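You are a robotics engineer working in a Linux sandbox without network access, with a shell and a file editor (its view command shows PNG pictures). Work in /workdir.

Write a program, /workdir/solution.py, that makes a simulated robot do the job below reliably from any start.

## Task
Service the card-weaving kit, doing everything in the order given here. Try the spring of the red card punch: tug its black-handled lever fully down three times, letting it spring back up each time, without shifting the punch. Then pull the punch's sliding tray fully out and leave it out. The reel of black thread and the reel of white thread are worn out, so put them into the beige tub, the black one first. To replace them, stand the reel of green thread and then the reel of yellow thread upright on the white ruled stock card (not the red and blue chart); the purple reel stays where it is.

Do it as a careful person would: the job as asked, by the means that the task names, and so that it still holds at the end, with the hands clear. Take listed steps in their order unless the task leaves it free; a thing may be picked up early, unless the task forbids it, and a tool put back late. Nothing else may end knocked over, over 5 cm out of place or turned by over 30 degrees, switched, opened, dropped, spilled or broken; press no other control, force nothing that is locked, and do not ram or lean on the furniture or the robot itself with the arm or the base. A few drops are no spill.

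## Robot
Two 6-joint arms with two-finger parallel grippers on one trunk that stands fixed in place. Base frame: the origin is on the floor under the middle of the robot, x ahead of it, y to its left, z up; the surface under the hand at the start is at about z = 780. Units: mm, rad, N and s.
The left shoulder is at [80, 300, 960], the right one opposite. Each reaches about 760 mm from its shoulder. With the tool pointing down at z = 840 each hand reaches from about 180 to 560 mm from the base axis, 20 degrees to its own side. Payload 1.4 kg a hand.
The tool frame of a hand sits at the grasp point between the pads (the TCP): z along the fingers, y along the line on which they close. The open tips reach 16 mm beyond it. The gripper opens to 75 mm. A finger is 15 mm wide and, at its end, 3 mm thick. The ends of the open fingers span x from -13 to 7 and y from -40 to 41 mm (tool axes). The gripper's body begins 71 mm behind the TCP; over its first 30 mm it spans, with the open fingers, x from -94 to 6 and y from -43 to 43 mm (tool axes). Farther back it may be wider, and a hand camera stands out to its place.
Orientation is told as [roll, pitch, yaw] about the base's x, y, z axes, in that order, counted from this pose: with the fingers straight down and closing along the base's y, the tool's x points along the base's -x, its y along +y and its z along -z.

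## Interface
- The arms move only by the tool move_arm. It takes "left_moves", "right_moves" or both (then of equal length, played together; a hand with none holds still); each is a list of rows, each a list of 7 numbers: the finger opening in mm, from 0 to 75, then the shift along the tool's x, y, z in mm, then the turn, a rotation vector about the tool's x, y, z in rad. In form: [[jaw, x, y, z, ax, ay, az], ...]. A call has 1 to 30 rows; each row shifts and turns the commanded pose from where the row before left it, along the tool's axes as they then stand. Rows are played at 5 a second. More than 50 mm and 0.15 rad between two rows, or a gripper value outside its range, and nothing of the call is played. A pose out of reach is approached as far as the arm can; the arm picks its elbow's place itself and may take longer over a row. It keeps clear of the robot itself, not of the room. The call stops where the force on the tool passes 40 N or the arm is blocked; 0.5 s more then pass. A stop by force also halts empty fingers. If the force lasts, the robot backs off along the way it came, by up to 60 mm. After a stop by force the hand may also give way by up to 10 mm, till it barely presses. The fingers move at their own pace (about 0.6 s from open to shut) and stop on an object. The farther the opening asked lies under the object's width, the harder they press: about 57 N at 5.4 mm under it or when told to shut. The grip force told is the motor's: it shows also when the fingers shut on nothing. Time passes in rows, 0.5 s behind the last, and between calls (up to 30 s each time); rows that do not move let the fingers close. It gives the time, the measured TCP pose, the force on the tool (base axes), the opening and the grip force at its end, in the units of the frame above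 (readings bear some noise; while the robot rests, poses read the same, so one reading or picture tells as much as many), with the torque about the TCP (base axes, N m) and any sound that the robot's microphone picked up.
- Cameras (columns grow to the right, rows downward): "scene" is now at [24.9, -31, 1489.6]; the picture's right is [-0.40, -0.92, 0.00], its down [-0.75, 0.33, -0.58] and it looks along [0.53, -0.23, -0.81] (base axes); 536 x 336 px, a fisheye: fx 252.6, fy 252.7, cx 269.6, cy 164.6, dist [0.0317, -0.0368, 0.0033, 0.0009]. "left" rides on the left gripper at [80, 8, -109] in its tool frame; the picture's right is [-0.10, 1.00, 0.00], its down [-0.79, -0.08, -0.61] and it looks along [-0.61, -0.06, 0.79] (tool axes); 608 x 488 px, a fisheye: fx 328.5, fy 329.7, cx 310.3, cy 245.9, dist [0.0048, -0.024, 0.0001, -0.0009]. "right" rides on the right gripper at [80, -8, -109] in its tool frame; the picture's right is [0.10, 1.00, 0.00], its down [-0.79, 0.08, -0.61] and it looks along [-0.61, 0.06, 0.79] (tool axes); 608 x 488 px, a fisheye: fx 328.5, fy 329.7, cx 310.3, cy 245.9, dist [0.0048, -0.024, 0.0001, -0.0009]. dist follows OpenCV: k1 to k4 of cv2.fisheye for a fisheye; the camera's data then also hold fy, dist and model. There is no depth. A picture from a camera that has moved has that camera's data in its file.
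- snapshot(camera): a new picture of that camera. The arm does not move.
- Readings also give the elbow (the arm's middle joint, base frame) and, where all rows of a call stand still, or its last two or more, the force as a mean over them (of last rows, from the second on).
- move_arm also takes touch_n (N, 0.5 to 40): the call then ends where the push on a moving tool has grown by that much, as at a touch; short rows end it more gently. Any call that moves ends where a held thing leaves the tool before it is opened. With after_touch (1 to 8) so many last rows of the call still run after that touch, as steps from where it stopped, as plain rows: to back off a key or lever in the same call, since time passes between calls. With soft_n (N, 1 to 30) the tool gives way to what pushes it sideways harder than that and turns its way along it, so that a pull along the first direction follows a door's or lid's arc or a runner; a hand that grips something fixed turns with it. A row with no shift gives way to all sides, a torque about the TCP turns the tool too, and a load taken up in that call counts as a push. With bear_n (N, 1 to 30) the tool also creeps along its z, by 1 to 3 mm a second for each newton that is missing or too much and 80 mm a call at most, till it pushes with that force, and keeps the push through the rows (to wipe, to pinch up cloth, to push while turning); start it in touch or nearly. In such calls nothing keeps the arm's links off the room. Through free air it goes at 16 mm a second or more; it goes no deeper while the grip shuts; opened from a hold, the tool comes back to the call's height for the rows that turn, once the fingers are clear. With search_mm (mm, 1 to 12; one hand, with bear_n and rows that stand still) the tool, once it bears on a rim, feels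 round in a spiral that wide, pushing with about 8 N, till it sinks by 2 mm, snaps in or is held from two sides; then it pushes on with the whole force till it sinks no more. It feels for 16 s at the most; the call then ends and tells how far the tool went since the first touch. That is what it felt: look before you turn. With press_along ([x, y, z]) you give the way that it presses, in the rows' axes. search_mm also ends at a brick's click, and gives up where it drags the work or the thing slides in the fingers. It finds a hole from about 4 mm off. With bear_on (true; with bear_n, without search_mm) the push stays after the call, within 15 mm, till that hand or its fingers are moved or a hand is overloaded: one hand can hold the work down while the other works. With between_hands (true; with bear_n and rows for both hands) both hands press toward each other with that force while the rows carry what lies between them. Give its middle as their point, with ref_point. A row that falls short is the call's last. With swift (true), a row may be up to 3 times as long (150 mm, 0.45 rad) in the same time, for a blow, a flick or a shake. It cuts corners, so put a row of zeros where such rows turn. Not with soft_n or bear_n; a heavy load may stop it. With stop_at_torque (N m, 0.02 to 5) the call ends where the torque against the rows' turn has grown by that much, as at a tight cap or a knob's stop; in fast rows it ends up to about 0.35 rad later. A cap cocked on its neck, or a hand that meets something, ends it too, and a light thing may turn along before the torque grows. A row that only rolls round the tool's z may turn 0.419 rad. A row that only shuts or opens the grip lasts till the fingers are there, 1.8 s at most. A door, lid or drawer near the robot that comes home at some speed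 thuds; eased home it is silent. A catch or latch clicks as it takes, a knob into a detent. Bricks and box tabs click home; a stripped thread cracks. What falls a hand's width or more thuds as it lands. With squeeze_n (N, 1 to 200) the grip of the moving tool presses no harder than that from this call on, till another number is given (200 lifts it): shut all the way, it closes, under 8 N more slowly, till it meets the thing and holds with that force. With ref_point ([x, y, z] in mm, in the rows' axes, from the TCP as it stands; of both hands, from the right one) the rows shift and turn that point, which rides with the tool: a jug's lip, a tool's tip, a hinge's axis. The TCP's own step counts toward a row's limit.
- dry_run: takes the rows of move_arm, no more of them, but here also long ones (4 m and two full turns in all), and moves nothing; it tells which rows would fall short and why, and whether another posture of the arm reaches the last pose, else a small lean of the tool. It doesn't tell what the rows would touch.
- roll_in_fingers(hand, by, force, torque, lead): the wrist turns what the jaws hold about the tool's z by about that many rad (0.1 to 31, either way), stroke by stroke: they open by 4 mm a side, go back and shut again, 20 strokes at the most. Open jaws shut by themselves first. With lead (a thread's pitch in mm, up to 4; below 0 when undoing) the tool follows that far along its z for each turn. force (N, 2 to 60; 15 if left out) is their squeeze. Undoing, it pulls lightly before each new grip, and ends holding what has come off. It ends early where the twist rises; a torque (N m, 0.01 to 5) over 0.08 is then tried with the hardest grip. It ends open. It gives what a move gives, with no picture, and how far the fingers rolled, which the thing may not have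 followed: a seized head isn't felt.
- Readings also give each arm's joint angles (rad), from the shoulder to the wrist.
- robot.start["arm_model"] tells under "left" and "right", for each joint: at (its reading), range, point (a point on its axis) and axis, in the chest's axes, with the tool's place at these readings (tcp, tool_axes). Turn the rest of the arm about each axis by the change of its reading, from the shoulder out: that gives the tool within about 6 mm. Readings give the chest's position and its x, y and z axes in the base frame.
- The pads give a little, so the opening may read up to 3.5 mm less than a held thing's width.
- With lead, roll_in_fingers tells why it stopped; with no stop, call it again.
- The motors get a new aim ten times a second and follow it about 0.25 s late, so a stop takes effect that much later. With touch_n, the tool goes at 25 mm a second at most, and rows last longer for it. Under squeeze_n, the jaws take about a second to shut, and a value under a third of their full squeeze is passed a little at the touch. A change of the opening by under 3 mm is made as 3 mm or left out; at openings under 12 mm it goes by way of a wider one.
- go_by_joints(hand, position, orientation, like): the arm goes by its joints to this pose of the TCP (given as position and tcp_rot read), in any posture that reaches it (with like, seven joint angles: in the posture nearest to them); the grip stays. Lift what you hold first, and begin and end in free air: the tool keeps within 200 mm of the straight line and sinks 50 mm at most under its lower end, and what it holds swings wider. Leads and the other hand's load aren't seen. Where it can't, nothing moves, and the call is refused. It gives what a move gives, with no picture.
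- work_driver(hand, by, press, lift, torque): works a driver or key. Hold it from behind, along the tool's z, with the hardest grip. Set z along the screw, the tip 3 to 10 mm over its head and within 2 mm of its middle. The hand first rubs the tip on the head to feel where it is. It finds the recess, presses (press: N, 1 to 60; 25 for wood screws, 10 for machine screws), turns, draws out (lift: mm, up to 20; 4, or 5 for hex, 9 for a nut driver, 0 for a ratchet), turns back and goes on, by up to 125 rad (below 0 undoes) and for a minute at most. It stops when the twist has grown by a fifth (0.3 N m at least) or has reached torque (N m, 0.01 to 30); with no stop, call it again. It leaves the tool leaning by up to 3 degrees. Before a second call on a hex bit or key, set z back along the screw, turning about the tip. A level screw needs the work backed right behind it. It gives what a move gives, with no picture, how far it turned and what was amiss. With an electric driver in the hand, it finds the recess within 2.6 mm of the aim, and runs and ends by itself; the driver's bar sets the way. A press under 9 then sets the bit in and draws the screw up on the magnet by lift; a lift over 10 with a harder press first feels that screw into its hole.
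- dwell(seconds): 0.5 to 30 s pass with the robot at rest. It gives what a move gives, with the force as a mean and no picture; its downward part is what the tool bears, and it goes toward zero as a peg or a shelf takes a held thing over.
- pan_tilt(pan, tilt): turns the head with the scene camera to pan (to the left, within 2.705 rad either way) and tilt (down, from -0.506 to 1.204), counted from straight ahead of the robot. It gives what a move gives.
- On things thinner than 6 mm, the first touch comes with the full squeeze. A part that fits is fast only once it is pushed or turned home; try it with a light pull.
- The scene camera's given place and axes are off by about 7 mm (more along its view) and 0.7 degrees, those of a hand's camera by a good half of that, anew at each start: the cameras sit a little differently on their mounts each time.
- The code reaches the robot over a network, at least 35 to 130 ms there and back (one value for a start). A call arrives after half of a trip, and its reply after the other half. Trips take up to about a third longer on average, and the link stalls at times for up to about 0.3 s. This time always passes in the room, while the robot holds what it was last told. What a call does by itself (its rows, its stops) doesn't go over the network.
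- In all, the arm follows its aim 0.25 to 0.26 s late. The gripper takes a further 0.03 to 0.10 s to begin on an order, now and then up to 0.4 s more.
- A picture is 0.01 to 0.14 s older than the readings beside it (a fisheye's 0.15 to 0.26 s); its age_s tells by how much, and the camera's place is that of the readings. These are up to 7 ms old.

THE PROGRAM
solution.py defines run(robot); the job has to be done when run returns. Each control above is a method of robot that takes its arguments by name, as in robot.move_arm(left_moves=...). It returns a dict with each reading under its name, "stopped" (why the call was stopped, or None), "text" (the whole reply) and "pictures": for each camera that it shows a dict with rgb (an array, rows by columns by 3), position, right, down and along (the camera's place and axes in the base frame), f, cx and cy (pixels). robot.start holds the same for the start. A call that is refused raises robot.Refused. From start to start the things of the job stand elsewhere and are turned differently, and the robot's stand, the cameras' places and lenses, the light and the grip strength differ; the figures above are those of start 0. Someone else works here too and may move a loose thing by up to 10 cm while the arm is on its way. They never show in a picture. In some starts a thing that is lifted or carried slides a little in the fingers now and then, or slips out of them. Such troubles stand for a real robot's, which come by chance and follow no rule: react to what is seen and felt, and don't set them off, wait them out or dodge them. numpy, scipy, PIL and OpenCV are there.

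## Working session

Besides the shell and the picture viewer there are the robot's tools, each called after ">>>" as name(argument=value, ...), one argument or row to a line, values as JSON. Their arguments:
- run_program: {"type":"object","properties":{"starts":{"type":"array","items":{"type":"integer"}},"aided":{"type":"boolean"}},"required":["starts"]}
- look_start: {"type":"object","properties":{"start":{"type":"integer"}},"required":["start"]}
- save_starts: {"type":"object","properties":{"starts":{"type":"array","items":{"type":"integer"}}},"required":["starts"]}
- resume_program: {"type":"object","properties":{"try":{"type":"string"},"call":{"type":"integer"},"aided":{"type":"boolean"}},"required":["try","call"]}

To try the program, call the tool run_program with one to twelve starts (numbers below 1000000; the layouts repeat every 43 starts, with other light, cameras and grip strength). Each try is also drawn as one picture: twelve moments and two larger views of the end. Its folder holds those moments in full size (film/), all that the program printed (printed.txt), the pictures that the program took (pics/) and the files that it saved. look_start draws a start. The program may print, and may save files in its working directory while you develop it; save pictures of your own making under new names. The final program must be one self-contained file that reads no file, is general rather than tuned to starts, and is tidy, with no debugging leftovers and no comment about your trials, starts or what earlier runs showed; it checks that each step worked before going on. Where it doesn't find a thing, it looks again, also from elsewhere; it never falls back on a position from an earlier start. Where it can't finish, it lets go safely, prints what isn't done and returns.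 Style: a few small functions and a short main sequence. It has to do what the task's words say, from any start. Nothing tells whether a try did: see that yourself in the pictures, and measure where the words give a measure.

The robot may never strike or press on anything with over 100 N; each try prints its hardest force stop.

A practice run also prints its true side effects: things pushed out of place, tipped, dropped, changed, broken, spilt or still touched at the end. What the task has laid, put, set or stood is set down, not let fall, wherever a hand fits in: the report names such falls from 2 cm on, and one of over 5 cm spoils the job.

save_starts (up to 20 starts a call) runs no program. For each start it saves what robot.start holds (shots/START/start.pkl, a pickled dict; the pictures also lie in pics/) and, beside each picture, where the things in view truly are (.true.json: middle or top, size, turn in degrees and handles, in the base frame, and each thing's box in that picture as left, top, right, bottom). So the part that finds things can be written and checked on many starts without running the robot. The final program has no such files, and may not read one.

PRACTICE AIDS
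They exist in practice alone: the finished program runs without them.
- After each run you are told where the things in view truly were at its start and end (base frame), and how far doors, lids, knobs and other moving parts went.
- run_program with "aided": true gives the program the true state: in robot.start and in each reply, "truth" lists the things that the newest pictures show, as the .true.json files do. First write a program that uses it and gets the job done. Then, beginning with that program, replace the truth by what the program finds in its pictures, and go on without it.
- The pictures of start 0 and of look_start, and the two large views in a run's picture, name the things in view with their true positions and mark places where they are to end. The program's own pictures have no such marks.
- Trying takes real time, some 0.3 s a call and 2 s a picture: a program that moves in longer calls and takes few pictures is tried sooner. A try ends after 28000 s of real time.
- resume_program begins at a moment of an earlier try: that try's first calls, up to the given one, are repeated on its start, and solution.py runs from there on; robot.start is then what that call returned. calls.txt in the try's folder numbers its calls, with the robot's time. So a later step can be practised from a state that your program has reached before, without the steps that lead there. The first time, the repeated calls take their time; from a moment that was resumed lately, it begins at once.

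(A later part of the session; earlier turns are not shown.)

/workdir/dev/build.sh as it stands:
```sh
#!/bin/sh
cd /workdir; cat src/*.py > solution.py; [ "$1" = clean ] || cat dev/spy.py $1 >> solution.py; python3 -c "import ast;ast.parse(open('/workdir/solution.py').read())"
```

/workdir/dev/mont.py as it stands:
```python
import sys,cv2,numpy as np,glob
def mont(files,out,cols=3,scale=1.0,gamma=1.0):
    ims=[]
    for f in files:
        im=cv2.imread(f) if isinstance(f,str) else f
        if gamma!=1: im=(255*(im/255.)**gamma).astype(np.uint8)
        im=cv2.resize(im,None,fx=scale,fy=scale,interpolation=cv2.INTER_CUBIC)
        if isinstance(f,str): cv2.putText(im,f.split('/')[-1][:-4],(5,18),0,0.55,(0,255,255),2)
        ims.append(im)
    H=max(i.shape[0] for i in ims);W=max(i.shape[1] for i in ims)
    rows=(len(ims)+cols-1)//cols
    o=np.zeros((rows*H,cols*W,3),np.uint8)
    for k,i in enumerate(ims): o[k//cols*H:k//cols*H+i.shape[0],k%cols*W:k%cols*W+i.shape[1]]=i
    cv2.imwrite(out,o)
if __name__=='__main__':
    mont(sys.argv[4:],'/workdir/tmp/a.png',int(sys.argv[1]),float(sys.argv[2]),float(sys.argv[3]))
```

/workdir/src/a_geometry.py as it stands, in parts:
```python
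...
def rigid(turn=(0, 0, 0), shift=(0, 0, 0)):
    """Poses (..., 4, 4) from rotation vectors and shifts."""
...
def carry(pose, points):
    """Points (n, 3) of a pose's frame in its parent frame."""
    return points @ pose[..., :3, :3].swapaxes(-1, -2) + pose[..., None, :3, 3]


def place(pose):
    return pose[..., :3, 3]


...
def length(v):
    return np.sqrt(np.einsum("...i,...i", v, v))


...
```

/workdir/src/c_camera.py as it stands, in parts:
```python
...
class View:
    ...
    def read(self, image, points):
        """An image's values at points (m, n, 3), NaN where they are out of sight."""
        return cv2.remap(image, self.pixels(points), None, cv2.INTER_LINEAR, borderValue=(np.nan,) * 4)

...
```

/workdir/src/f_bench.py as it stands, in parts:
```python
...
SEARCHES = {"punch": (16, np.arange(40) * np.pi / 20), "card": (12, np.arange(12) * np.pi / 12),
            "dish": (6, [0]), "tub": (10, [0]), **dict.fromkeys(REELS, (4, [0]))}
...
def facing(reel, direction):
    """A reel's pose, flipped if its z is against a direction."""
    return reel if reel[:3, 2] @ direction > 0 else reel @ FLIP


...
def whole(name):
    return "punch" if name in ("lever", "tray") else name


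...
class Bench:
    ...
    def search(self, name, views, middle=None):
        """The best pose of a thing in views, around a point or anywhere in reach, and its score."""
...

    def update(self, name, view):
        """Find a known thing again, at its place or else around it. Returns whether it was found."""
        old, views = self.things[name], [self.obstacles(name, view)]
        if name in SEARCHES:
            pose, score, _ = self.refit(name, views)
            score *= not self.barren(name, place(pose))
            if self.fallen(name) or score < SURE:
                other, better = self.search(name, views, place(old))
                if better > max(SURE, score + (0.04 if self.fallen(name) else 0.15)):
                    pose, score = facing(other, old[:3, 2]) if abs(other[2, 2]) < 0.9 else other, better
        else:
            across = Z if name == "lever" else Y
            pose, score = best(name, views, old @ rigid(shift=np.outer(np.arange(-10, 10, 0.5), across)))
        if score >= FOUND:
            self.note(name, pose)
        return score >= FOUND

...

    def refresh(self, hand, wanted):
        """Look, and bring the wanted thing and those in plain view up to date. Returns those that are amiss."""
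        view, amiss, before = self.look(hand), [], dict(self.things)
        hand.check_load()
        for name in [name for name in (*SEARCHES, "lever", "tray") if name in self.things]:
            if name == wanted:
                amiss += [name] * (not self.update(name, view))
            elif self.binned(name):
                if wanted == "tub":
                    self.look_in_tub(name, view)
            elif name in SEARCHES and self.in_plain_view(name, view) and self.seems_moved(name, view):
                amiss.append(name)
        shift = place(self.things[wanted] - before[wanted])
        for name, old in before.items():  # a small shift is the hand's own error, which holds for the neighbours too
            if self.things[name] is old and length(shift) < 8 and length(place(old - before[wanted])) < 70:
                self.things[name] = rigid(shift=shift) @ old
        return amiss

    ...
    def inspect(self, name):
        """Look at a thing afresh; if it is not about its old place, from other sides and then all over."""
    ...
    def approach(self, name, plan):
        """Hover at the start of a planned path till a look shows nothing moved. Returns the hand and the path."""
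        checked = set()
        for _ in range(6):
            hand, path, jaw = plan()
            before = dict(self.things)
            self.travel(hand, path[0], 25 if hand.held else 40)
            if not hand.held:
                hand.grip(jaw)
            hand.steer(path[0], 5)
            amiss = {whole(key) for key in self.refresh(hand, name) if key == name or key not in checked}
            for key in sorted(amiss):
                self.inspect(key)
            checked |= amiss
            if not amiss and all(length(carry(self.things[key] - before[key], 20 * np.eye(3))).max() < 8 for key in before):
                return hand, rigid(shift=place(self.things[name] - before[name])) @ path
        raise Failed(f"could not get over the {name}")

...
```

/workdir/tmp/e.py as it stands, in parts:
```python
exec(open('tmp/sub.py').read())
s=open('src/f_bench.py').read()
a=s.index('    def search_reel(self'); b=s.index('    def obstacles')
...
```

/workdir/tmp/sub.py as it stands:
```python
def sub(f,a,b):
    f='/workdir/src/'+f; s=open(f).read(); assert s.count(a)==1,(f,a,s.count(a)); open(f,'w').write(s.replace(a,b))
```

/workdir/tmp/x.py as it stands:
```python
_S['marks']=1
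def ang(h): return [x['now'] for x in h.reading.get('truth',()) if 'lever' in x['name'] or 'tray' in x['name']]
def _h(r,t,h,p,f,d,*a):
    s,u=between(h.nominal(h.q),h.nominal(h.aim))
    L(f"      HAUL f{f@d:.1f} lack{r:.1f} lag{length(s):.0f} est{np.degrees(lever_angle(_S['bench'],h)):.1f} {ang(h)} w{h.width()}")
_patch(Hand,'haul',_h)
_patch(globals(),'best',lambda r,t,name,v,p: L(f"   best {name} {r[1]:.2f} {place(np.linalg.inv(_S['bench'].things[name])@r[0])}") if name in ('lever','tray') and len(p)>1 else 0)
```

```bash
cd /workdir; sed -i 's/lambda r,t,name,v,p: /lambda r,t,name,v,p,*a: /' tmp/x.py; dev/build.sh tmp/x.py; sed -n 670,760p runs/057_start75/log.txt | cut -c1-220
```

```text
   view 81 ties 6 1.5s
   fit card v1 n1 [ 444.2 -107.5  780. ] yaw40 up1.00 s0.72 moved [0.7 0.1 0. ] 0.1s
   fit tub v1 n1 [ 457.6 -246.1  780. ] yaw0 up1.00 s0.71 moved [ 0.9 -3.5  0. ] 0.1s
   fit fallen green v1 n1 [ 420.6 -129.9  793.9] yaw-76 up0.06 s0.88 moved [ 1.1 -2.1  0. ] 0.1s
   fit green v1 n4042 [ 490.5 -190.3  801.5] yaw0 up1.00 s0.37 moved [ 70.9 -62.6   7.6] 0.2s
   fit fallen green v1 n52546 [ 422.6 -129.6  794. ] yaw28 up0.00 s0.80 moved [ 3.1 -1.8  0.1] 0.3s
   fit fallen green v1 n1 [ 419.  -131.9  799.6] yaw-61 up-0.00 s0.83 moved [-0.6 -4.1  5.7] 0.0s
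   fit known yellow v1 n1 [ 421.8 -344.4  801.5] yaw0 up1.00 s0.81 moved [-0.1 -0.1  0. ] 0.0s
#452 841s move_reel>arrived>find_top>view_point>travel>_drop r n7 [ 322.5 -187.   897.8] y7 t39 l0 F[1.2 2.3 2.3] w74.9 g0.1
#454 picture 85 right move_reel>arrived>find_top>refresh>look>view
   view 82 ties 6 1.5s
   fit fallen green v1 n1 [ 421.7 -128.7  793.9] yaw-78 up0.06 s0.84 moved [1.1 1.2 0. ] 0.1s
   fit green v1 n4039 [ 368.4 -161.   801.5] yaw0 up1.00 s0.00 moved [-52.2 -31.1   7.6] 0.1s
   fit fallen green v1 n52507 [ 422.3 -128.2  794. ] yaw29 up0.00 s0.81 moved [1.7 1.7 0.1] 0.3s
   fit fallen green v1 n1 [ 412.1 -135.   800.2] yaw-83 up-0.05 s0.84 moved [-8.5 -5.1  6.3] 0.0s
   fit known yellow v1 n1 [ 423.1 -343.7  801.5] yaw0 up1.00 s0.87 moved [1.2 0.6 0. ] 0.1s
#456 848s recover>grip>_drop r n5 [ 322.3 -187.   897.4] y7 t39 l0 F[2.4 0.5 0.6] w74.9 g0.1
#457 850s recover>withdraw>steer>_drop r n5 [ 318.  -187.2  902.7] y6 t39 l0 F[ 0.6 -0.1 -1.8] w74.9 g0.0
#458 852s recover>withdraw>steer>_drop r n6 [ 321.  -186.8  918.3] y6 t39 l1 F[ 0.9 -0.9 -2.1] w74.9 g0.1
#459 853s recover>withdraw>steer>_drop r n5 [ 321.2 -186.4  926.7] y6 t39 l0 F[ 0.8 -0.9 -2.4] w74.9 g0.0
#460 855s recover>withdraw>steer>_drop r n5 [ 318.3 -183.8  938.5] y6 t40 l-0 F[ 0.6 -0.2 -2. ] w74.9 g0.1
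#461 856s recover>withdraw>steer>_drop r n5 [ 317.1 -184.5  946.6] y6 t39 l0 F[ 1.2  0.9 -2.8] w74.9 g0.0
#462 858s move_reel>arrived>inspect>view_point>travel>_drop r n6 [ 377.5 -150.4  989.1] y5 t15 l1 F[-7.2 -2.5 -4.1] w74.9 g0.1
#464 picture 86 right move_reel>arrived>inspect>refresh>look>view
   view 83 ties 6 1.6s
   fit card v1 n1 [ 444.7 -108.2  780. ] yaw39 up1.00 s0.73 moved [-1.   0.3  0. ] 0.1s
   fit tub v1 n1 [ 456.4 -243.9  780. ] yaw0 up1.00 s0.67 moved [-1.2  2.3  0. ] 0.1s
   fit fallen green v1 n1 [ 421.6 -129.4  793.9] yaw-76 up0.06 s0.85 moved [-0.  -0.7  0. ] 0.1s
   fit known yellow v1 n1 [ 422.1 -343.5  801.5] yaw0 up1.00 s0.77 moved [0.2 0.8 0. ] 0.1s
#465 863s move_reel>arrived>inspect>view_point>travel>_drop r n3 [ 382.  -151.6  956.6] y5 t10 l1 F[-2.6 -0.4  0. ] w74.9 g0.0
#467 picture 87 right move_reel>arrived>inspect>refresh>look>view
   view 84 ties 6 1.4s
   fit card v1 n1 [ 442.  -109.5  780. ] yaw40 up1.00 s0.73 moved [-2.7 -1.3  0. ] 0.0s
   fit tub v1 n1 [ 456.5 -245.6  780. ] yaw0 up1.00 s0.76 moved [-1.   0.5  0. ] 0.1s
   fit fallen green v1 n1 [ 421.1 -129.9  793.9] yaw-75 up0.06 s0.87 moved [ 0.5 -1.6  0. ] 0.1s
   fit green v1 n4105 [ 391.6 -149.2  801.5] yaw0 up1.00 s0.00 moved [-29.  -20.9   7.6] 0.1s
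   fit fallen green v1 n53365 [ 422.3 -130.6  794. ] yaw27 up0.00 s0.80 moved [ 1.6 -2.2  0.1] 0.3s
   fit fallen green v1 n1 [ 419.8 -131.5  796.8] yaw-62 up-0.00 s0.83 moved [-0.9 -3.2  2.9] 0.0s
   fit known yellow v1 n1 [ 421.  -344.6  801.5] yaw0 up1.00 s0.80 moved [-0.9 -0.3  0. ] 0.1s
#468 868s move_reel>arrived>find_top>view_point>travel>_drop r n7 [ 323.5 -188.5  896.4] y6 t39 l0 F[3.3 2.5 0.5] w74.9 g0.0
#470 picture 88 right move_reel>arrived>find_top>refresh>look>view
   view 85 ties 6 1.5s
   fit fallen green v1 n1 [ 424.1 -128.   793.9] yaw-75 up0.06 s0.83 moved [3. 2. 0.] 0.1s
   fit green v1 n4037 [ 368.4 -161.4  801.5] yaw0 up1.00 s0.00 moved [-52.7 -31.5   7.6] 0.1s
   fit fallen green v1 n52481 [ 423. -128.  794.] yaw29 up0.00 s0.81 moved [1.9 1.9 0.1] 0.3s
   fit fallen green v1 n1 [ 417.  -131.7  797.8] yaw-65 up-0.01 s0.83 moved [-4.1 -1.8  3.9] 0.0s
   fit known yellow v1 n1 [ 423.4 -343.2  801.5] yaw0 up1.00 s0.84 moved [1.5 1.1 0. ] 0.1s
   plan_pick ['green', 'card'] right [ 398.2 -138.6  854.7] y4 t40 l0 .. [ 403.1 -140.3  802.7] y5 t40 l0 .. [ 403.1 -140.3  802.7] y5 t40 l0 0.3s
#471 874s move_reel>pick>approach>travel>_drop r n6 [ 395.3 -140.9  849.9] y5 t40 l0 F[-5.2 -4.2  0. ] w74.9 g0.2
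#472 876s move_reel>pick>approach>grip>_drop r n5 [ 395.9 -142.7  849.2] y5 t40 l0 F[-2.3 -1.2 -0.1] w45.7 g0.1
#473 878s move_reel>pick>approach>steer>_drop r n5 [ 397.6 -138.8  852.5] y4 t40 l0 F[-1.5 -1.3 -1.4] w45.7 g0.0
#475 picture 89 right move_reel>pick>approach>refresh>look>view
   view 86 ties 5 1.5s
   fit dish v1 n1 [ 593.2 -118.2  780. ] yaw0 up1.00 s0.64 moved [-1.2  1.6  0. ] 0.1s
   fit fallen green v1 n1 [ 424.6 -128.8  793.9] yaw-73 up0.06 s0.88 moved [ 0.5 -0.9  0. ] 0.1s
   fit green v1 n4042 [ 358.3 -154.2  801.5] yaw0 up1.00 s0.00 moved [-65.8 -26.2   7.6] 0.1s
   fit fallen green v1 n52546 [ 420.2 -130.   794. ] yaw28 up0.00 s0.89 moved [-3.9 -2.   0.1] 0.3s
   fit fallen green v1 n1 [ 414.2 -134.   799.1] yaw-42 up0.05 s0.90 moved [-9.9 -6.   5.2] 0.0s
#476 883s move_reel>pick>follow>steer>_drop r n6 [ 403.2 -136.9  843.6] y5 t41 l0 F[-3.1 -0.5  2.7] w45.7 g0.1
#477 884s move_reel>pick>follow>steer>_drop r n5 [ 399.1 -138.9  837. ] y5 t40 l0 F[0.4 0.4 1.9] w45.7 g0.1
#478 886s move_reel>pick>follow>steer>_drop r n6 [ 402.2 -141.5  819.9] y5 t40 l-0 F[-0.6  0.4  2. ] w45.7 g0.1
#479 888s move_reel>pick>follow>steer>_drop r n6 [ 405.  -141.8  802.4] y5 t40 l-0 F[-0.1  1.3  2. ] w45.7 g0.0
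#480 890s move_reel>pick>follow>steer>_drop r n5 [ 402.3 -142.4  800.3] y5 t40 l0 F[1.6 0.3 1.2] w45.7 g0.1
#481 891s move_reel>pick>follow>steer>_drop r n5 [ 402.4 -142.3  800.5] y5 t40 l0 F[-1.6 -0.3  0.4] w45.7 g0.0
#482 893s move_reel>pick>follow>steer>_drop r n5 [ 402.4 -140.6  800.9] y5 t40 l0 F[-1.2 -0.7 -0.3] w45.7 g0.1
#483 894s move_reel>pick>follow>steer>_drop r n5 [ 402.6 -142.1  801.3] y5 t40 l0 F[ 0.6 -0.3 -2.1] w45.7 g0.1
#484 896s move_reel>pick>follow>steer>_drop r n5 [ 402.7 -141.7  802.3] y5 t40 l0 F[-0.3 -0.3 -1.4] w45.7 g0.0
#485 899s move_reel>pick>grip>_drop r n5 [ 403.6 -141.5  803.8] y5 t40 l-0 F[ 2.2 -0.7 -0.2] w26.6 g17.1
#486 901s move_reel>pick>steer>_drop r n6 [ 400.7 -141.6  817.1] y5 t40 l0 F[ 0.2 -0.8 -2.1] w26.6 g16.8 in hand [-0.  0. -0.] tilt 90/86 foot 788
#487 903s move_reel>pick>steer>_drop r n6 [ 400.1 -140.   838.6] y5 t40 l0 F[ 2.4  1.6 -1.5] w26.6 g16.0 in hand [-0.3 -0.9 -0.1] tilt 90/87 foot 810
#488 905s move_reel>pick>steer>_drop r n6 [ 398.1 -139.2  854.1] y5 t40 l0 F[ 0.6 -0.8 -2.3] w26.6 g17.0 in hand [ 0.5 -0.2 -0.3] tilt 90/86 foot 825
#490 picture 90 right move_reel>pick>look>view
   view 87 ties 5 1.4s
   plan_put ['card'] right [ 417.5 -123.8  878.6] y94 t-46 l-3 .. [ 419.9 -120.7  826.6] y94 t-46 l-3 .. [ 419.9 -120.7  826.6] y94 t-46 l-3 0.1s
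#491 914s move_reel>put>approach>travel>_drop r n29 [ 415.5 -128.3  872.6] y93 t-45 l-3 F[-1.7 -4.1  1. ] w26.6 g16.5 in hand [ 2.6 -4.7 -0.9] tilt 5/1 foot 828
#492 916s move_reel>put>approach>steer>_drop r n5 [ 417.7 -122.7  878.1] y94 t-46 l-3 F[-1.2 -2.8  0.2] w26.6 g16.5 in hand [ 3.9 -5.  -1.3] tilt 4/0 foot 834
#494 picture 91 right move_reel>put>approach>refresh>look>view
   view 88 ties 6 1.5s
   fit card v1 n1 [ 445.9 -106.2  780. ] yaw40 up1.00 s0.52 moved [-2.7  2.5  0. ] 0.0s
   fit card v1 n4740 [ 393.4 -123.5  780. ] yaw160 up1.00 s0.73 moved [-55.2 -14.8   0. ] 0.0s
   fit dish v1 n1 [ 590.9 -119.5  780. ] yaw0 up1.00 s0.68 moved [-3.4  0.3  0. ] 0.1s
   fit tub v1 n1 [ 455.2 -248.8  780. ] yaw0 up1.00 s0.55 moved [-2.4 -2.7  0. ] 0.1s
   plan_put ['card'] right [ 357.6 -109.5  878.6] y87 t-46 l-3 .. [ 360.  -106.5  826.6] y87 t-46 l-3 .. [ 360.  -106.5  826.6] y87 t-46 l-3 0.1s
#495 920s move_reel>put>approach>travel>_drop r n5 [ 358.3 -112.8  869.2] y88 t-46 l-2 F[ 2.4  3.5 -2.1] w26.6 g16.9 in hand [ 1.3 -4.3 -1.2] tilt 4/1 foot 824
#496 922s move_reel>put>approach>steer>_drop r n5 [ 353.7 -111.1  875.9] y87 t-46 l-2 F[ 0.2 -0.8 -2.3] w26.6 g16.5 in hand [ 2.  -4.6 -0.8] tilt 4/1 foot 831
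#498 picture 92 right move_reel>put>approach>refresh>look>view
   view 89 ties 6 1.5s
   fit card v1 n1 [ 394.4 -123.   780. ] yaw159 up1.00 s0.46 moved [0.9 0.5 0. ] 0.0s
   fit card v1 n5016 [ 366.5 -112.2  780. ] yaw0 up1.00 s0.64 moved [-26.9  11.3   0. ] 0.0s
   fit dish v1 n1 [ 591.5 -118.6  780. ] yaw0 up1.00 s0.62 moved [-2.9  1.2  0. ] 0.1s
   fit tub v1 n1 [ 452.8 -246.9  780. ] yaw0 up1.00 s0.56 moved [-4.7 -0.8  0. ] 0.1s
```

>>> run_program(
  starts=[91],
)

```text
start 91: the program ran to its end; ended at 736 s after 393 calls; force stops 0; side effects: none; picture: runs/059_start91/film.png
truly, at the start (base frame, mm): card punch lever middle [717.0, 60.0, 932.0], turned to -0.0 degrees (shut 0.0, open 36.0); card punch tray middle [709.0, 60.0, 801.0], slid to 0.0 (shut 0.0, open 120.0); thread spool middle [640.0, -154.0, 805.0], turned -90.0 degrees; waste tub middle [671.0, -307.0, 828.0], turned -77.0 degrees; thread spool middle [640.0, -186.0, 805.0], turned -90.0 degrees; thread spool middle [492.0, 10.0, 801.0], turned 34.0 degrees; pasteboard stock card middle [464.0, -180.0, 780.0], turned 67.0 degrees; thread spool middle [561.0, -181.0, 801.0], turned -124.0 degrees; ink pad middle [520.0, 450.0, 788.0], turned -90.0 degrees; thread spool middle [530.0, -470.0, 801.0], turned -90.0 degrees; sponge middle [650.0, 300.0, 796.0]; bead dish middle [640.0, -170.0, 796.0], turned -90.0 degrees; rubber stamp middle [680.0, 470.0, 819.0], turned -90.0 degrees; threading chart middle [783.0, -280.0, 780.0], its own corners [[727.0, -190.0, 780.0], [721.0, -365.0, 780.0], [839.0, -370.0, 780.0], [845.0, -194.0, 780.0]], 100% lying open; green card blank middle [790.0, 375.0, 780.0], turned -95.0 degrees; card punch middle [680.0, 60.0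, 827.0], turned -90.0 degrees
truly, at the end (base frame, mm): card punch lever middle [717.0, 60.0, 932.0], turned to -0.0 degrees (shut 0.0, open 36.0); card punch tray middle [589.0, 60.0, 801.0], slid to 120.0 (shut 0.0, open 120.0); waste tub middle [672.0, -306.0, 828.0], turned -76.0 degrees; thread spool middle [481.0, -158.0, 802.0], turned 12.0 degrees; pasteboard stock card middle [464.0, -179.0, 780.0], turned 67.0 degrees; thread spool middle [455.0, -206.0, 802.0], turned -114.0 degrees; ink pad middle [520.0, 450.0, 788.0], turned -90.0 degrees; thread spool middle [530.0, -470.0, 801.0], turned -90.0 degrees; sponge middle [650.0, 300.0, 796.0]; rubber stamp middle [680.0, 470.0, 819.0], turned -90.0 degrees
truly, parts that move: card punch lever turns from 0 (shut) to 36 (open) degrees: -0 at the start, -0 to 29.4 on the way, -0 at the end; card punch tray slides from 0 (shut) to 120 (open) mm: 0 at the start, 0 to 120 on the way, 120 at the end; bead box lid turns from 0 (shut) to 170 (open) degrees: -0 at the start, -0 to -0 on the way, -0 at the end; card punch ram slides from 0 (shut) to 10 (open) mm: -0 at the start, -0 to 8 on the way, -0 at the end
calls 393 pictures 57 cpu 92 MB 492
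```

View /workdir/runs/059_start91/film.png

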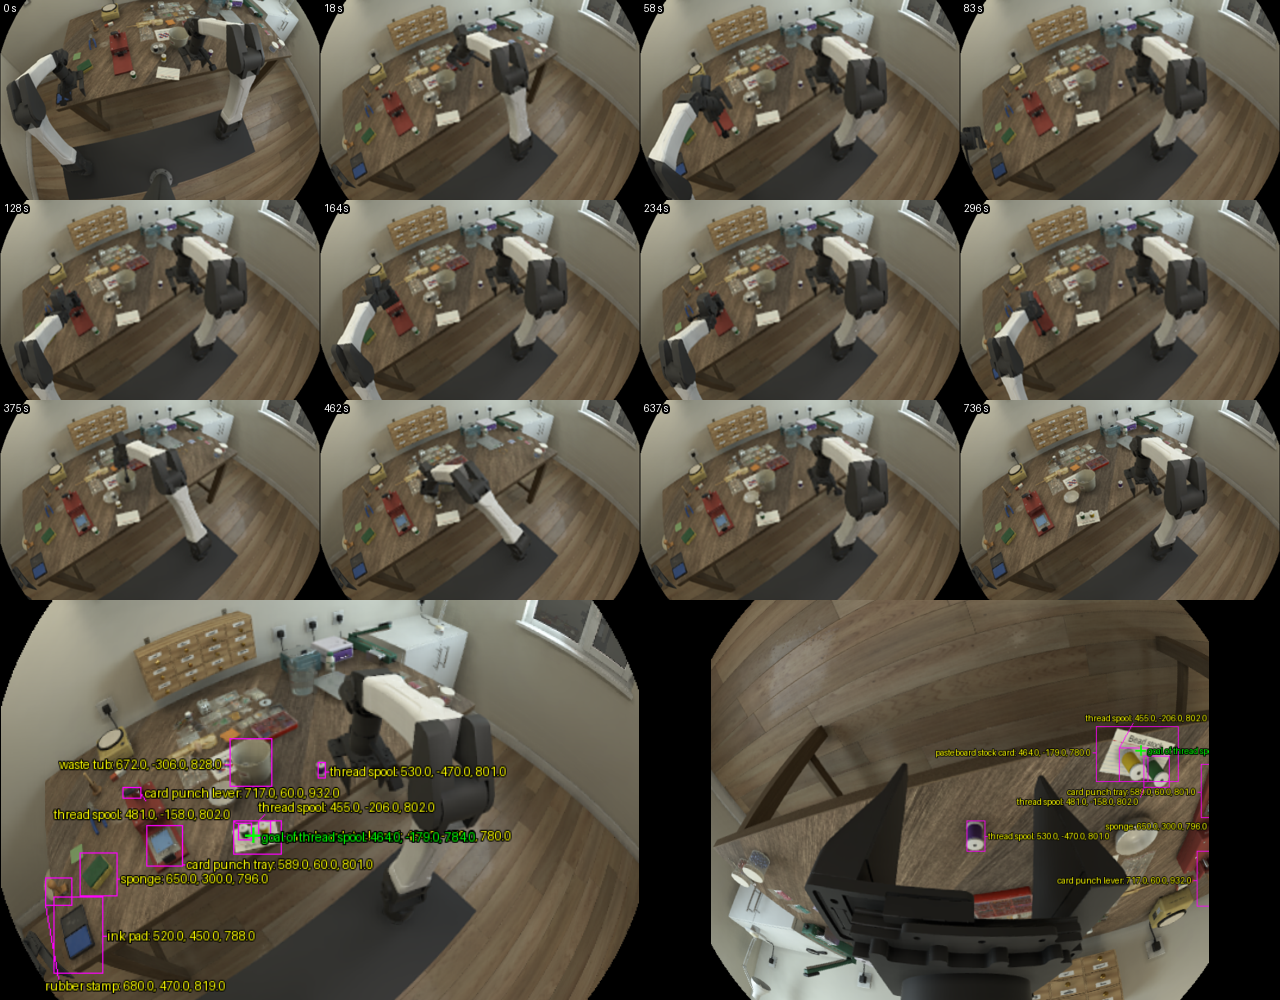

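```bash
cd /workdir; sed -n 760,800p runs/057_start75/log.txt | cut -c1-220; cat dev/show.py; cat dev/lib.py
```

```text
   fit tub v1 n1 [ 452.8 -246.9  780. ] yaw0 up1.00 s0.56 moved [-4.7 -0.8  0. ] 0.1s
#499 929s move_reel>put>approach>inspect>view_point>travel>_drop r n17 [ 354.7 -147.3  934.1] y3 t8 l0 F[ 2.3  1.7 -0.3] w26.6 g16.8 in hand [-0.8  1.9 -1.1] tilt 58/55 foot 887
#501 picture 93 right move_reel>put>approach>inspect>refresh>look>view
   view 90 ties 6 1.6s
   fit card v1 n1 [ 395.7 -116.8  780. ] yaw153 up1.00 s0.41 moved [2.3 6.7 0. ] 0.0s
   fit card v1 n5016 [ 444.6 -108.8  780. ] yaw39 up1.00 s0.77 moved [51.2 14.7  0. ] 0.0s
   fit tub v1 n1 [ 455.5 -248.   780. ] yaw0 up1.00 s0.69 moved [-2.1 -1.9  0. ] 0.1s
   fit known yellow v1 n1 [ 421.7 -343.7  801.5] yaw0 up1.00 s0.82 moved [-0.2  0.5  0. ] 0.1s
   plan_put ['card'] right [ 413.7 -124.   878.6] y94 t-46 l-3 .. [ 416.  -121.   826.6] y93 t-46 l-3 .. [ 416.  -121.   826.6] y93 t-46 l-3 0.1s
#502 938s move_reel>put>approach>travel>_drop r n25 [ 410.7 -127.1  871.6] y93 t-45 l-3 F[-3.2 -3.5  0.2] w26.6 g16.1 in hand [ 3.3 -4.  -0.2] tilt 5/1 foot 826
#503 939s move_reel>put>approach>steer>_drop r n5 [ 412.8 -123.6  877.6] y93 t-46 l-3 F[-1.2 -1.6 -0.5] w26.6 g16.3 in hand [ 2.6 -3.9 -0.7] tilt 5/0 foot 832
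#505 picture 94 right move_reel>put>approach>refresh>look>view
   view 91 ties 6 1.5s
   fit card v1 n1 [ 444.4 -109.   780. ] yaw40 up1.00 s0.55 moved [-0.2 -0.3  0. ] 0.0s
   fit card v1 n4788 [ 392.2 -118.9  780. ] yaw153 up1.00 s0.68 moved [-52.4 -10.2   0. ] 0.0s
   fit dish v1 n1 [ 594.7 -118.5  780. ] yaw0 up1.00 s0.70 moved [0.4 1.3 0. ] 0.1s
   fit tub v1 n1 [ 456.5 -247.7  780. ] yaw0 up1.00 s0.55 moved [-1.1 -1.6  0. ] 0.1s
#506 946s move_reel>put>approach>inspect>view_point>travel>_drop r n17 [ 404.3 -134.   930.3] y4 t8 l0 F[-3.9 -0.3 -1.8] w26.6 g16.5 in hand [-1.8  2.3 -1.8] tilt 58/54 foot 884
#508 picture 95 right move_reel>put>approach>inspect>refresh>look>view
   view 92 ties 6 1.5s
   fit card v1 n1 [ 443.7 -107.9  780. ] yaw40 up1.00 s0.83 moved [-0.9  0.8  0. ] 0.0s
   fit dish v1 n1 [ 591.9 -122.1  780. ] yaw0 up1.00 s0.64 moved [-2.4 -2.3  0. ] 0.1s
   fit tub v1 n1 [ 454.1 -245.4  780. ] yaw0 up1.00 s0.70 moved [-3.5  0.7  0. ] 0.1s
   plan_put ['card'] right [ 413.  -123.6  878.6] y93 t-46 l-3 .. [ 415.4 -120.5  826.6] y93 t-46 l-3 .. [ 415.4 -120.5  826.6] y93 t-46 l-3 0.1s
#509 955s move_reel>put>approach>travel>_drop r n25 [ 417.5 -121.4  889.5] y92 t-45 l-5 F[-0.3 -1.5  1.1] w26.6 g16.3 in hand [ 2.9 -4.7 -0.4] tilt 7/3 foot 843
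#510 957s move_reel>put>approach>steer>_drop r n6 [ 412.  -124.3  878. ] y94 t-47 l-2 F[0.7 0.  1.6] w26.6 g16.7 in hand [ 1.7 -4.2 -1. ] tilt 4/1 foot 833
#512 picture 96 right move_reel>put>approach>refresh>look>view
   view 93 ties 6 1.6s
   fit card v1 n1 [ 441.1 -107.5  780. ] yaw39 up1.00 s0.53 moved [-2.6  0.4  0. ] 0.0s
   fit card v1 n4800 [ 358.3 -118.9  780. ] yaw158 up1.00 s0.69 moved [-85.4 -11.    0. ] 0.0s
   fit dish v1 n1 [ 592.5 -119.8  780. ] yaw0 up1.00 s0.68 moved [-1.8 -0.   0. ] 0.1s
   fit tub v1 n1 [ 456.5 -248.9  780. ] yaw0 up1.00 s0.55 moved [ 2.4 -3.5  0. ] 0.1s
   plan_put ['card'] right [ 322.9 -103.9  878.6] y83 t-46 l-3 .. [ 325.3 -100.9  826.6] y83 t-46 l-3 .. [ 325.3 -100.9  826.6] y83 t-46 l-3 0.1s
#513 962s move_reel>put>approach>travel>_drop r n7 [ 331.8 -101.4  889.3] y83 t-45 l-5 F[ 1.  -1.1  1.1] w26.6 g16.4 in hand [ 1.  -3.9 -1.1] tilt 7/3 foot 843
#514 964s move_reel>put>approach>steer>_drop r n6 [ 322.3 -104.9  877.8] y83 t-47 l-2 F[ 0.1 -1.   1.4] w26.6 g16.7 in hand [ 1.1 -3.7 -0.4] tilt 4/1 foot 832
#516 picture 97 right move_reel>put>approach>refresh>look>view
   view 94 ties 6 1.6s
   fit card v1 n1 [ 367.6 -117.4  780. ] yaw162 up1.00 s0.56 moved [9.3 1.5 0. ] 0.1s
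   fit card v1 n5220 [ 442.5 -108.   780. ] yaw38 up1.00 s0.62 moved [84.2 10.9  0. ] 0.0s
   fit dish v1 n1 [ 591.4 -118.4  780. ] yaw0 up1.00 s0.61 moved [-2.9  1.4  0. ] 0.1s
   fit tub v1 n1 [ 453.7 -247.5  780. ] yaw0 up1.00 s0.55 moved [-0.4 -2.1  0. ] 0.1s
exec(open('/workdir/dev/lib.py').read())
import types
b=bench(glob.glob(f'/workdir/runs/{sys.argv[1]}*')[0]); cols,s=int(sys.argv[2]),float(sys.argv[3]); ims=[]
for a in sys.argv[4:]:
    v=b.views[int(a)] if a[0]!='#' else min(b.views,key=lambda v:abs(v.log['n']-int(a[1:])))
    i=b.views.index(v); T=dict(b.views[min(i+1,len(b.views)-1)].log['things']); v.pose=v.log['pose']
    if v.log['held']: T[v.log['held']]=v.log['tool']@v.log['load']
    im=draw(v,T,s,0.65,terms=[0]); cv2.putText(im,f"{i} #{v.log['n']}",(5,18),0,0.6,(0,255,255),2); ims.append(im)
mont(ims,'/workdir/tmp/a.png',cols)
import sys, pickle, glob, time, json, os
sys.path.insert(0,'/workdir/dev')
from mont import mont
def source(*names):
    return ''.join(open(f).read() for f in sorted(glob.glob('/workdir/src/*.py')) if not names or os.path.basename(f)[0] in names)
exec(source()); from scipy.optimize import least_squares
np.set_printoptions(precision=2, suppress=True, linewidth=170)
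class FakeRobot:
    def __init__(s,start): s.start=start
class Data: pass
def load(folder):
    d=pickle.load(open(folder+'/data.pkl','rb')); D=Data(); D.raw=d
    D.robot=FakeRobot(d['start'])
    D.hands={s:Hand(D.robot,s) for s in ('right','left')}
    for s,h in D.hands.items(): h.errors=d['hands'][s]['errors']; h.tips=d['hands'][s]['tips']
    def mk(x):
        v=View.__new__(View); v.__dict__.update(x)
        if x['side']!='scene': v.hand=D.hands[x['side']]
        return v
    D.views=[mk(x) for x in d['views']]; D.scene=[mk(x) for x in d['scene']]
    D.ties=[(D.views[a],D.views[b],r,s) for a,b,r,s in d['ties']]
    D.truth=list(d['truth'])
    n=int(folder.split('start')[-1])
    for f in glob.glob(f'/workdir/shots/{n}/pics/*.true.json'):
        for t in json.load(open(f))['things']:
            if not any(u['name']==t['name'] and length(np.subtract(u['centre'],t['centre']))<5 for u in D.truth): D.truth.append(t)
    T={}
    by=lambda n:[t for t in D.truth if t['name']==n]
    t=by('card punch lever')[0]
    yaw=np.arctan2(t['axis'][0],-t['axis'][1])
    T['punch']=rigid(shift=[*t['pivot'][:2],TABLE])@about(Z,yaw)@rigid(shift=-120*X)
    for n,k in (('waste tub','tub'),('bead dish','dish'),('pasteboard stock card','card')):
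        if by(n): t=by(n)[0]; T[k]=rigid(Z*rad(t['yaw'] if k=='card' else 0),[*t['centre'][:2],TABLE])
    T.setdefault('dish',T['punch']@rigid(shift=[-40,-230,0]))
    D.T=T; D.reels=[np.array([*t['centre'][:2],np.mean(t['foot_top_z'])]) for t in by('thread spool')]
    return D
def dots(v,pts,im,col,s=1):
    for u in v.pixels(np.asarray(pts,float)):
        if abs(u).max()<2000: cv2.circle(im,tuple(np.round((u+.5)*s*16-8).astype(int)),10,col,-1,cv2.LINE_AA,4)
def truth_things(D,f):
    G=pickle.load(open(f+'/gauge.pkl','rb')) if os.path.exists(f+'/gauge.pkl') else np.eye(4)
    T={k:G@p for k,p in D.T.items()}; R=carry(G,np.array(D.reels)); loc=carry(np.linalg.inv(T['punch']),R)
    rest=sorted([i for i in range(len(R)) if loc[i,2]<23 and length(loc[i,:2]-[-150,-530])>5],key=lambda i:-loc[i,1])
    for i,c in enumerate(R):
        name=('black' if loc[i,1]>-230 else 'white') if loc[i,2]>23 else 'purple' if i not in rest else ['green','yellow'][rest.index(i)]
        T[name]=rigid(shift=c)
    T['lever']=T['punch']@lever_frame(0); T['tray']=T['punch']@rigid(shift=TAB)
    return T
def bench(folder):
    d=pickle.load(open(folder+'/bench.pkl','rb')); b=Bench(FakeRobot(d['start'])); b.raw=d
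    H={h.side:h for h in b.hands}
    for s,h in H.items(): h.errors=d['hands'][s]['errors']; h.tips=d['hands'][s]['tips']
    for x in d['views']:
        v=View.__new__(View); v.__dict__.update(x); v.hand=H[x['side']]
        v.rgb=cv2.imdecode(x['rgb'],1); v.free=cv2.imdecode(x['free'],0); v.find_tones(300); b.views.append(v)
    b.ties=[(b.views[a],b.views[c],r,s) for a,c,r,s in d['ties']]; b.things=d['things']; b.H=H
    return b
COLS=[(0,255,0),(0,0,255),(255,255,0),(255,0,255),(0,255,255),(255,128,0)]
def draw(v,things,s=1.0,gamma=0.7,crop=None,terms=None):
    im=(255*(v.rgb[...,::-1]/255.)**gamma).astype(np.uint8); im=cv2.resize(im,None,fx=s,fy=s,interpolation=cv2.INTER_CUBIC)
    for n,p in things.items():
        for k,t in enumerate(PATTERNS.get(n,[])):
            if terms is None or k in terms: dots(v,carry(p,t[1]),im,COLS[k],s)
    if crop is not None:
        c,r=crop; u=(v.pixels(np.array([c],float))[0]*s).astype(int); r=int(r*s)
        im=cv2.copyMakeBorder(im,2*r,2*r,2*r,2*r,cv2.BORDER_CONSTANT); u=np.clip(u,-r,np.array(im.shape[1::-1])-3*r)
        im=im[u[1]+r:u[1]+3*r,u[0]+r:u[0]+3*r]
    return np.ascontiguousarray(im[::-1,::-1])
LYING = about(Z, np.arange(12) * np.pi / 12) @ about(Y, np.pi / 2)
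```

```bash
cd /workdir; python3 dev/show.py 057_start75 3 0.7 88 89 90 91 93 94; sed -n 800,840p runs/057_start75/log.txt | cut -c1-200
```

```text
   fit tub v1 n1 [ 453.7 -247.5  780. ] yaw0 up1.00 s0.55 moved [-0.4 -2.1  0. ] 0.1s
   plan_put ['card'] right [ 331.5 -104.4  878.6] y84 t-46 l-3 .. [ 333.8 -101.4  826.6] y84 t-46 l-3 .. [ 333.8 -101.4  826.6] y84 t-46 l-3 0.1s
#517 968s move_reel>put>approach>travel>_drop r n3 [ 333.  -103.1  881.1] y83 t-46 l-4 F[-2.  -2.8 -0.2] w26.6 g16.9 in hand [-0.1 -2.5 -1.4] tilt 5/1 foot 834
#518 970s move_reel>put>approach>steer>_drop r n5 [ 331.7 -103.9  879.5] y84 t-46 l-3 F[ 0.8  2.2 -0.7] w26.6 g16.3 in hand [ 1.4 -3.2 -0.6] tilt 5/0 foot 833
#520 picture 98 right move_reel>put>approach>refresh>look>view
   view 95 ties 6 1.7s
   fit card v1 n1 [ 367.4 -119.2  780. ] yaw164 up1.00 s0.61 moved [-0.1 -1.7  0. ] 0.0s
   fit card v1 n5184 [ 444.5 -108.2  780. ] yaw40 up1.00 s0.61 moved [76.9  9.2  0. ] 0.0s
   fit dish v1 n1 [ 592.7 -117.7  780. ] yaw0 up1.00 s0.60 moved [-1.6  2.1  0. ] 0.1s
   fit tub v1 n1 [ 454.5 -246.3  780. ] yaw0 up1.00 s0.55 moved [ 0.4 -0.8  0. ] 0.1s
#521 975s move_reel>put>set_down>follow>steer>_drop r n6 [ 333.7 -104.1  867.1] y85 t-46 l-4 F[-0.5  0.4  0.5] w26.6 g17.0 in hand [ 2.  -3.9 -0.5] tilt 5/1 foot 821
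#522 976s move_reel>put>set_down>follow>steer>_drop r n5 [ 332.8 -106.9  860. ] y85 t-46 l-2 F[-1.1 -2.7  0.5] w26.6 g16.2 in hand [-0.8 -4.6  0.8] tilt 5/0 foot 811
#523 978s move_reel>put>set_down>follow>steer>_drop r n6 [ 332.9 -105.8  844.1] y85 t-47 l-2 F[-1.3 -3.   1.3] w26.6 g16.2 in hand [-0.5 -5.3  1.3] tilt 5/1 foot 795
#524 980s move_reel>put>set_down>follow>steer>_drop r n6 [ 333.  -103.7  826.9] y84 t-47 l-3 F[-1.3 -3.5  1.2] w26.6 g16.5 in hand [ 0.2 -4.5  1.7] tilt 5/0 foot 778
#525 982s move_reel>put>set_down>steer>_drop r n5 [ 333.8 -104.2  824.2] y84 t-46 l-3 F[-1.7 -3.3  1.3] w26.6 g16.4 in hand [-0.6 -4.1  1.3] tilt 5/0 foot 775
#526 983s move_reel>put>set_down>steer>_drop r n5 [ 333.9 -104.2  822.2] y84 t-46 l-3 F[-1.4 -2.5  1.7] w26.6 g16.5 in hand [-0.6 -4.   1.3] tilt 5/0 foot 773
#527 985s move_reel>put>set_down>steer>_drop r n5 [ 334.2 -103.8  819.2] y84 t-46 l-3 F[-0.9 -2.3  0.2] w26.6 g16.3 in hand [-0.7 -4.8  1.2] tilt 5/0 foot 770
#528 987s move_reel>put>set_down>steer>_drop r n5 [ 334.6 -103.8  815.5] y84 t-46 l-3 F[-1.8 -2.2  0.8] w26.6 g16.4 in hand [-3.9 -4.2  4. ] tilt 4/0 foot 762
#529 988s move_reel>put>set_down>let_go>grip>_drop r n5 [ 335.3 -102.6  815. ] y84 t-46 l-3 F[-0.3  0.3  0.3] w45.7 g0.1 |heard: thud, thud, thud
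#530 990s move_reel>put>set_down>steer>_drop r n7 [ 332.9 -105.5  837.5] y85 t-47 l-2 F[ 1.6  2.3 -1.5] w45.7 g0.1
#531 992s move_reel>put>set_down>steer>_drop r n6 [ 330.9 -107.4  859.5] y85 t-47 l-2 F[ 1.1 -0.3 -1.8] w45.7 g0.0
#532 994s move_reel>put>set_down>steer>_drop r n6 [ 332.2 -105.2  879.5] y85 t-46 l-3 F[ 0.4  1.1 -2. ] w45.7 g0.0
#533 996s move_reel>put>set_down>grip>_drop r n5 [ 332.1 -105.2  879.5] y84 t-46 l-3 F[-0.3  0.  -1.6] w74.9 g0.2
#534 1000s move_reel>arrived>inspect>view_point>travel>_drop r n17 [ 318.7 -150.  1001. ] y-1 t11 l0 F[-1.7 -0.4 -1.6] w74.9 g0.0
#536 picture 99 right move_reel>arrived>inspect>refresh>look>view
   view 96 ties 6 1.8s
   fit card v1 n1 [ 367.5 -119.8  780. ] yaw166 up1.00 s0.41 moved [ 0.1 -0.7  0. ] 0.0s
   fit card v1 n5160 [ 443. -109.  780.] yaw41 up1.00 s0.70 moved [75.6 10.2  0. ] 0.0s
   fit tub v1 n1 [ 455.1 -245.4  780. ] yaw0 up1.00 s0.68 moved [1. 0. 0.] 0.1s
   fit known green v1 n1 [ 338.4 -108.5  790.4] yaw-47 up1.00 s0.29 moved [-1.3  1.6  0. ] 0.1s
   fit green v1 n4126 [ 392.3 -111.3  801.5] yaw0 up1.00 s0.00 moved [52.6 -1.2 11.1] 0.1s
   fit fallen green v1 n53638 [ 224.6 -132.8  801.5] yaw-19 up-1.00 s0.46 moved [-115.1  -22.6   11.1] 0.3s
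   fit fallen green v1 n1 [ 223.1 -138.6  809.9] yaw3 up-0.98 s0.52 moved [-116.6  -28.5   19.5] 0.0s
   fit known yellow v1 n1 [ 421.  -343.8  801.5] yaw0 up1.00 s0.76 moved [-0.9  0.5  0. ] 0.1s
#537 1005s move_reel>arrived>inspect>view_point>travel>_drop r n4 [ 305.2 -130.3  959.4] y-5 t11 l1 F[3.8 1.8 2.5] w74.9 g0.1
#539 picture 100 right move_reel>arrived>inspect>refresh>look>view
   view 97 ties 6 1.7s
   fit card v1 n1 [ 443.6 -109.2  780. ] yaw41 up1.00 s0.77 moved [ 0.5 -0.2  0. ] 0.0s
   fit tub v1 n1 [ 457.4 -245.6  780. ] yaw0 up1.00 s0.65 moved [ 3.3 -0.1  0. ] 0.1s
   fit known green v1 n1 [ 333.1 -105.   790.4] yaw-47 up1.00 s0.29 moved [-6.6  5.1  0. ] 0.1s
   fit green v1 n4126 [ 372.5 -122.2  801.5] yaw0 up1.00 s0.00 moved [ 32.8 -12.   11.1] 0.1s
```

View /workdir/tmp/a.png

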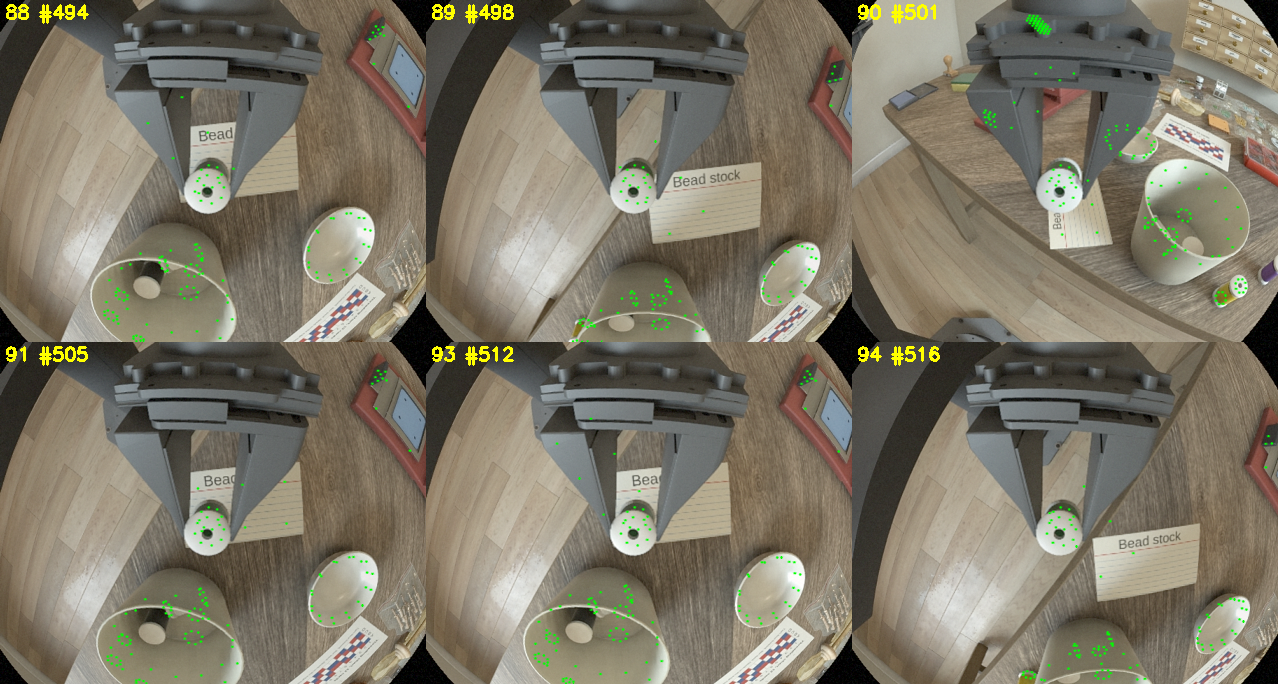

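```bash
cd /workdir; cat tmp/sub.py; python3 - <<'E'
import glob,re
for f in sorted(glob.glob('runs/05[0-9]_*/log.txt')):
    L=open(f).read().split('\n'); goal=None; out=[]
    for i,l in enumerate(L):
        if 'plan_put' in l: goal=('card' in l, float(re.findall(r'\[\s*(\S+)\s+(\S+)\s+(\S+?)\s*\]',l)[-1][2]))
        if 'set_down>let_go' in l and goal and goal[0]:
            p=[x for x in L[:i] if x.startswith('#')][-1]
            z=float(re.search(r'n\d+ \[\s*\S+\s+\S+\s+(\S+?)\s*\]',p).group(1)); F=re.search(r'F\[\s*\S+\s+\S+\s+(\S+?)\s*\]',p).group(1)
            out.append(f"{z-goal[1]:.1f}/{F}")
    if out: print(f[5:16],*out)
E
```

```text
def sub(f,a,b):
    f='/workdir/src/'+f; s=open(f).read(); assert s.count(a)==1,(f,a,s.count(a)); open(f,'w').write(s.replace(a,b))
050_start53 -2.3/5.6
050_start59 -1.5/5.5
052_start53 -1.2/3. 1.2/5.5
052_start57 2.1/5.9
052_start59 0.7/7.
052_start65 4.8/6.3 0.1/4.7 3.9/7.6
054_start64 -0.8/3.9 0.1/6.5
054_start66 -0.4/5.5 0.7/6.2
054_start67 -1.0/5.8 0.0/5.6
054_start68 -1.2/8.5 0.3/6.9
054_start69 -2.0/4. -1.1/5.1
056_start70 -0.3/4.1 1.1/4.
056_start72 -0.4/5.4 1.5/7.
056_start73 -0.1/6.2
057_start72 -1.8/7.4
057_start75 -1.0/6.6 -11.1/0.8
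059_start91 0.4/3.7 0.9/7.2
```

```bash
cd /workdir; python3 - <<'E'
exec(open('tmp/sub.py').read())
sub('f_bench.py','''    def update(self, name, view):
        """Find a known thing again, at its place or else around it. Returns whether it was found."""
''','''    def update(self, name, view, roam):
        """Find a known thing again at its place or, if it may roam, around it. Returns whether it was found."""
''')
sub('f_bench.py','''                    pose, score = facing(other, old[:3, 2]) if abs(other[2, 2]) < 0.9 else other, better
''','''                    pose, score = facing(other, old[:3, 2]) if abs(other[2, 2]) < 0.9 else other, better * roam
''')
sub('f_bench.py','''    def refresh(self, hand, wanted):
''','''    def refresh(self, hand, wanted, roam=True):
''')
sub('f_bench.py','(not self.update(name, view))','(not self.update(name, view, roam))')
sub('f_bench.py','''        """Hover at the start of a planned path till a look shows nothing moved. Returns the hand and the path."""
        checked = set()
''','''        """Hover at the start of a planned path till a look shows nothing moved. Returns the hand and the path.

        That look may be a poor one, so what seems amiss in it is inspected, and trusted if it proves to be in place.
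        """
        trusted = set()
''')
sub('f_bench.py','''            amiss = {whole(key) for key in self.refresh(hand, name) if key == name or key not in checked}
            for key in sorted(amiss):
                self.inspect(key)
            checked |= amiss
            if not amiss and all(length(carry(self.things[key] - before[key], 20 * np.eye(3))).max() < 8 for key in before):
                return hand, rigid(shift=place(self.things[name] - before[name])) @ path
''','''            amiss = [key for key in self.refresh(hand, name, roam=False) if key not in trusted]
            for key in amiss:
                self.inspect(whole(key))
            moved = [key for key in before if length(carry(self.things[key] - before[key], 20 * np.eye(3))).max() > 8]
            if not amiss and not moved:
                return hand, rigid(shift=place(self.things[name] - before[name])) @ path
            trusted.update(key for key in amiss if key in SEARCHES and key not in moved)
''')
E
dev/build.sh tmp/x.py
```

```text
(no output)
```

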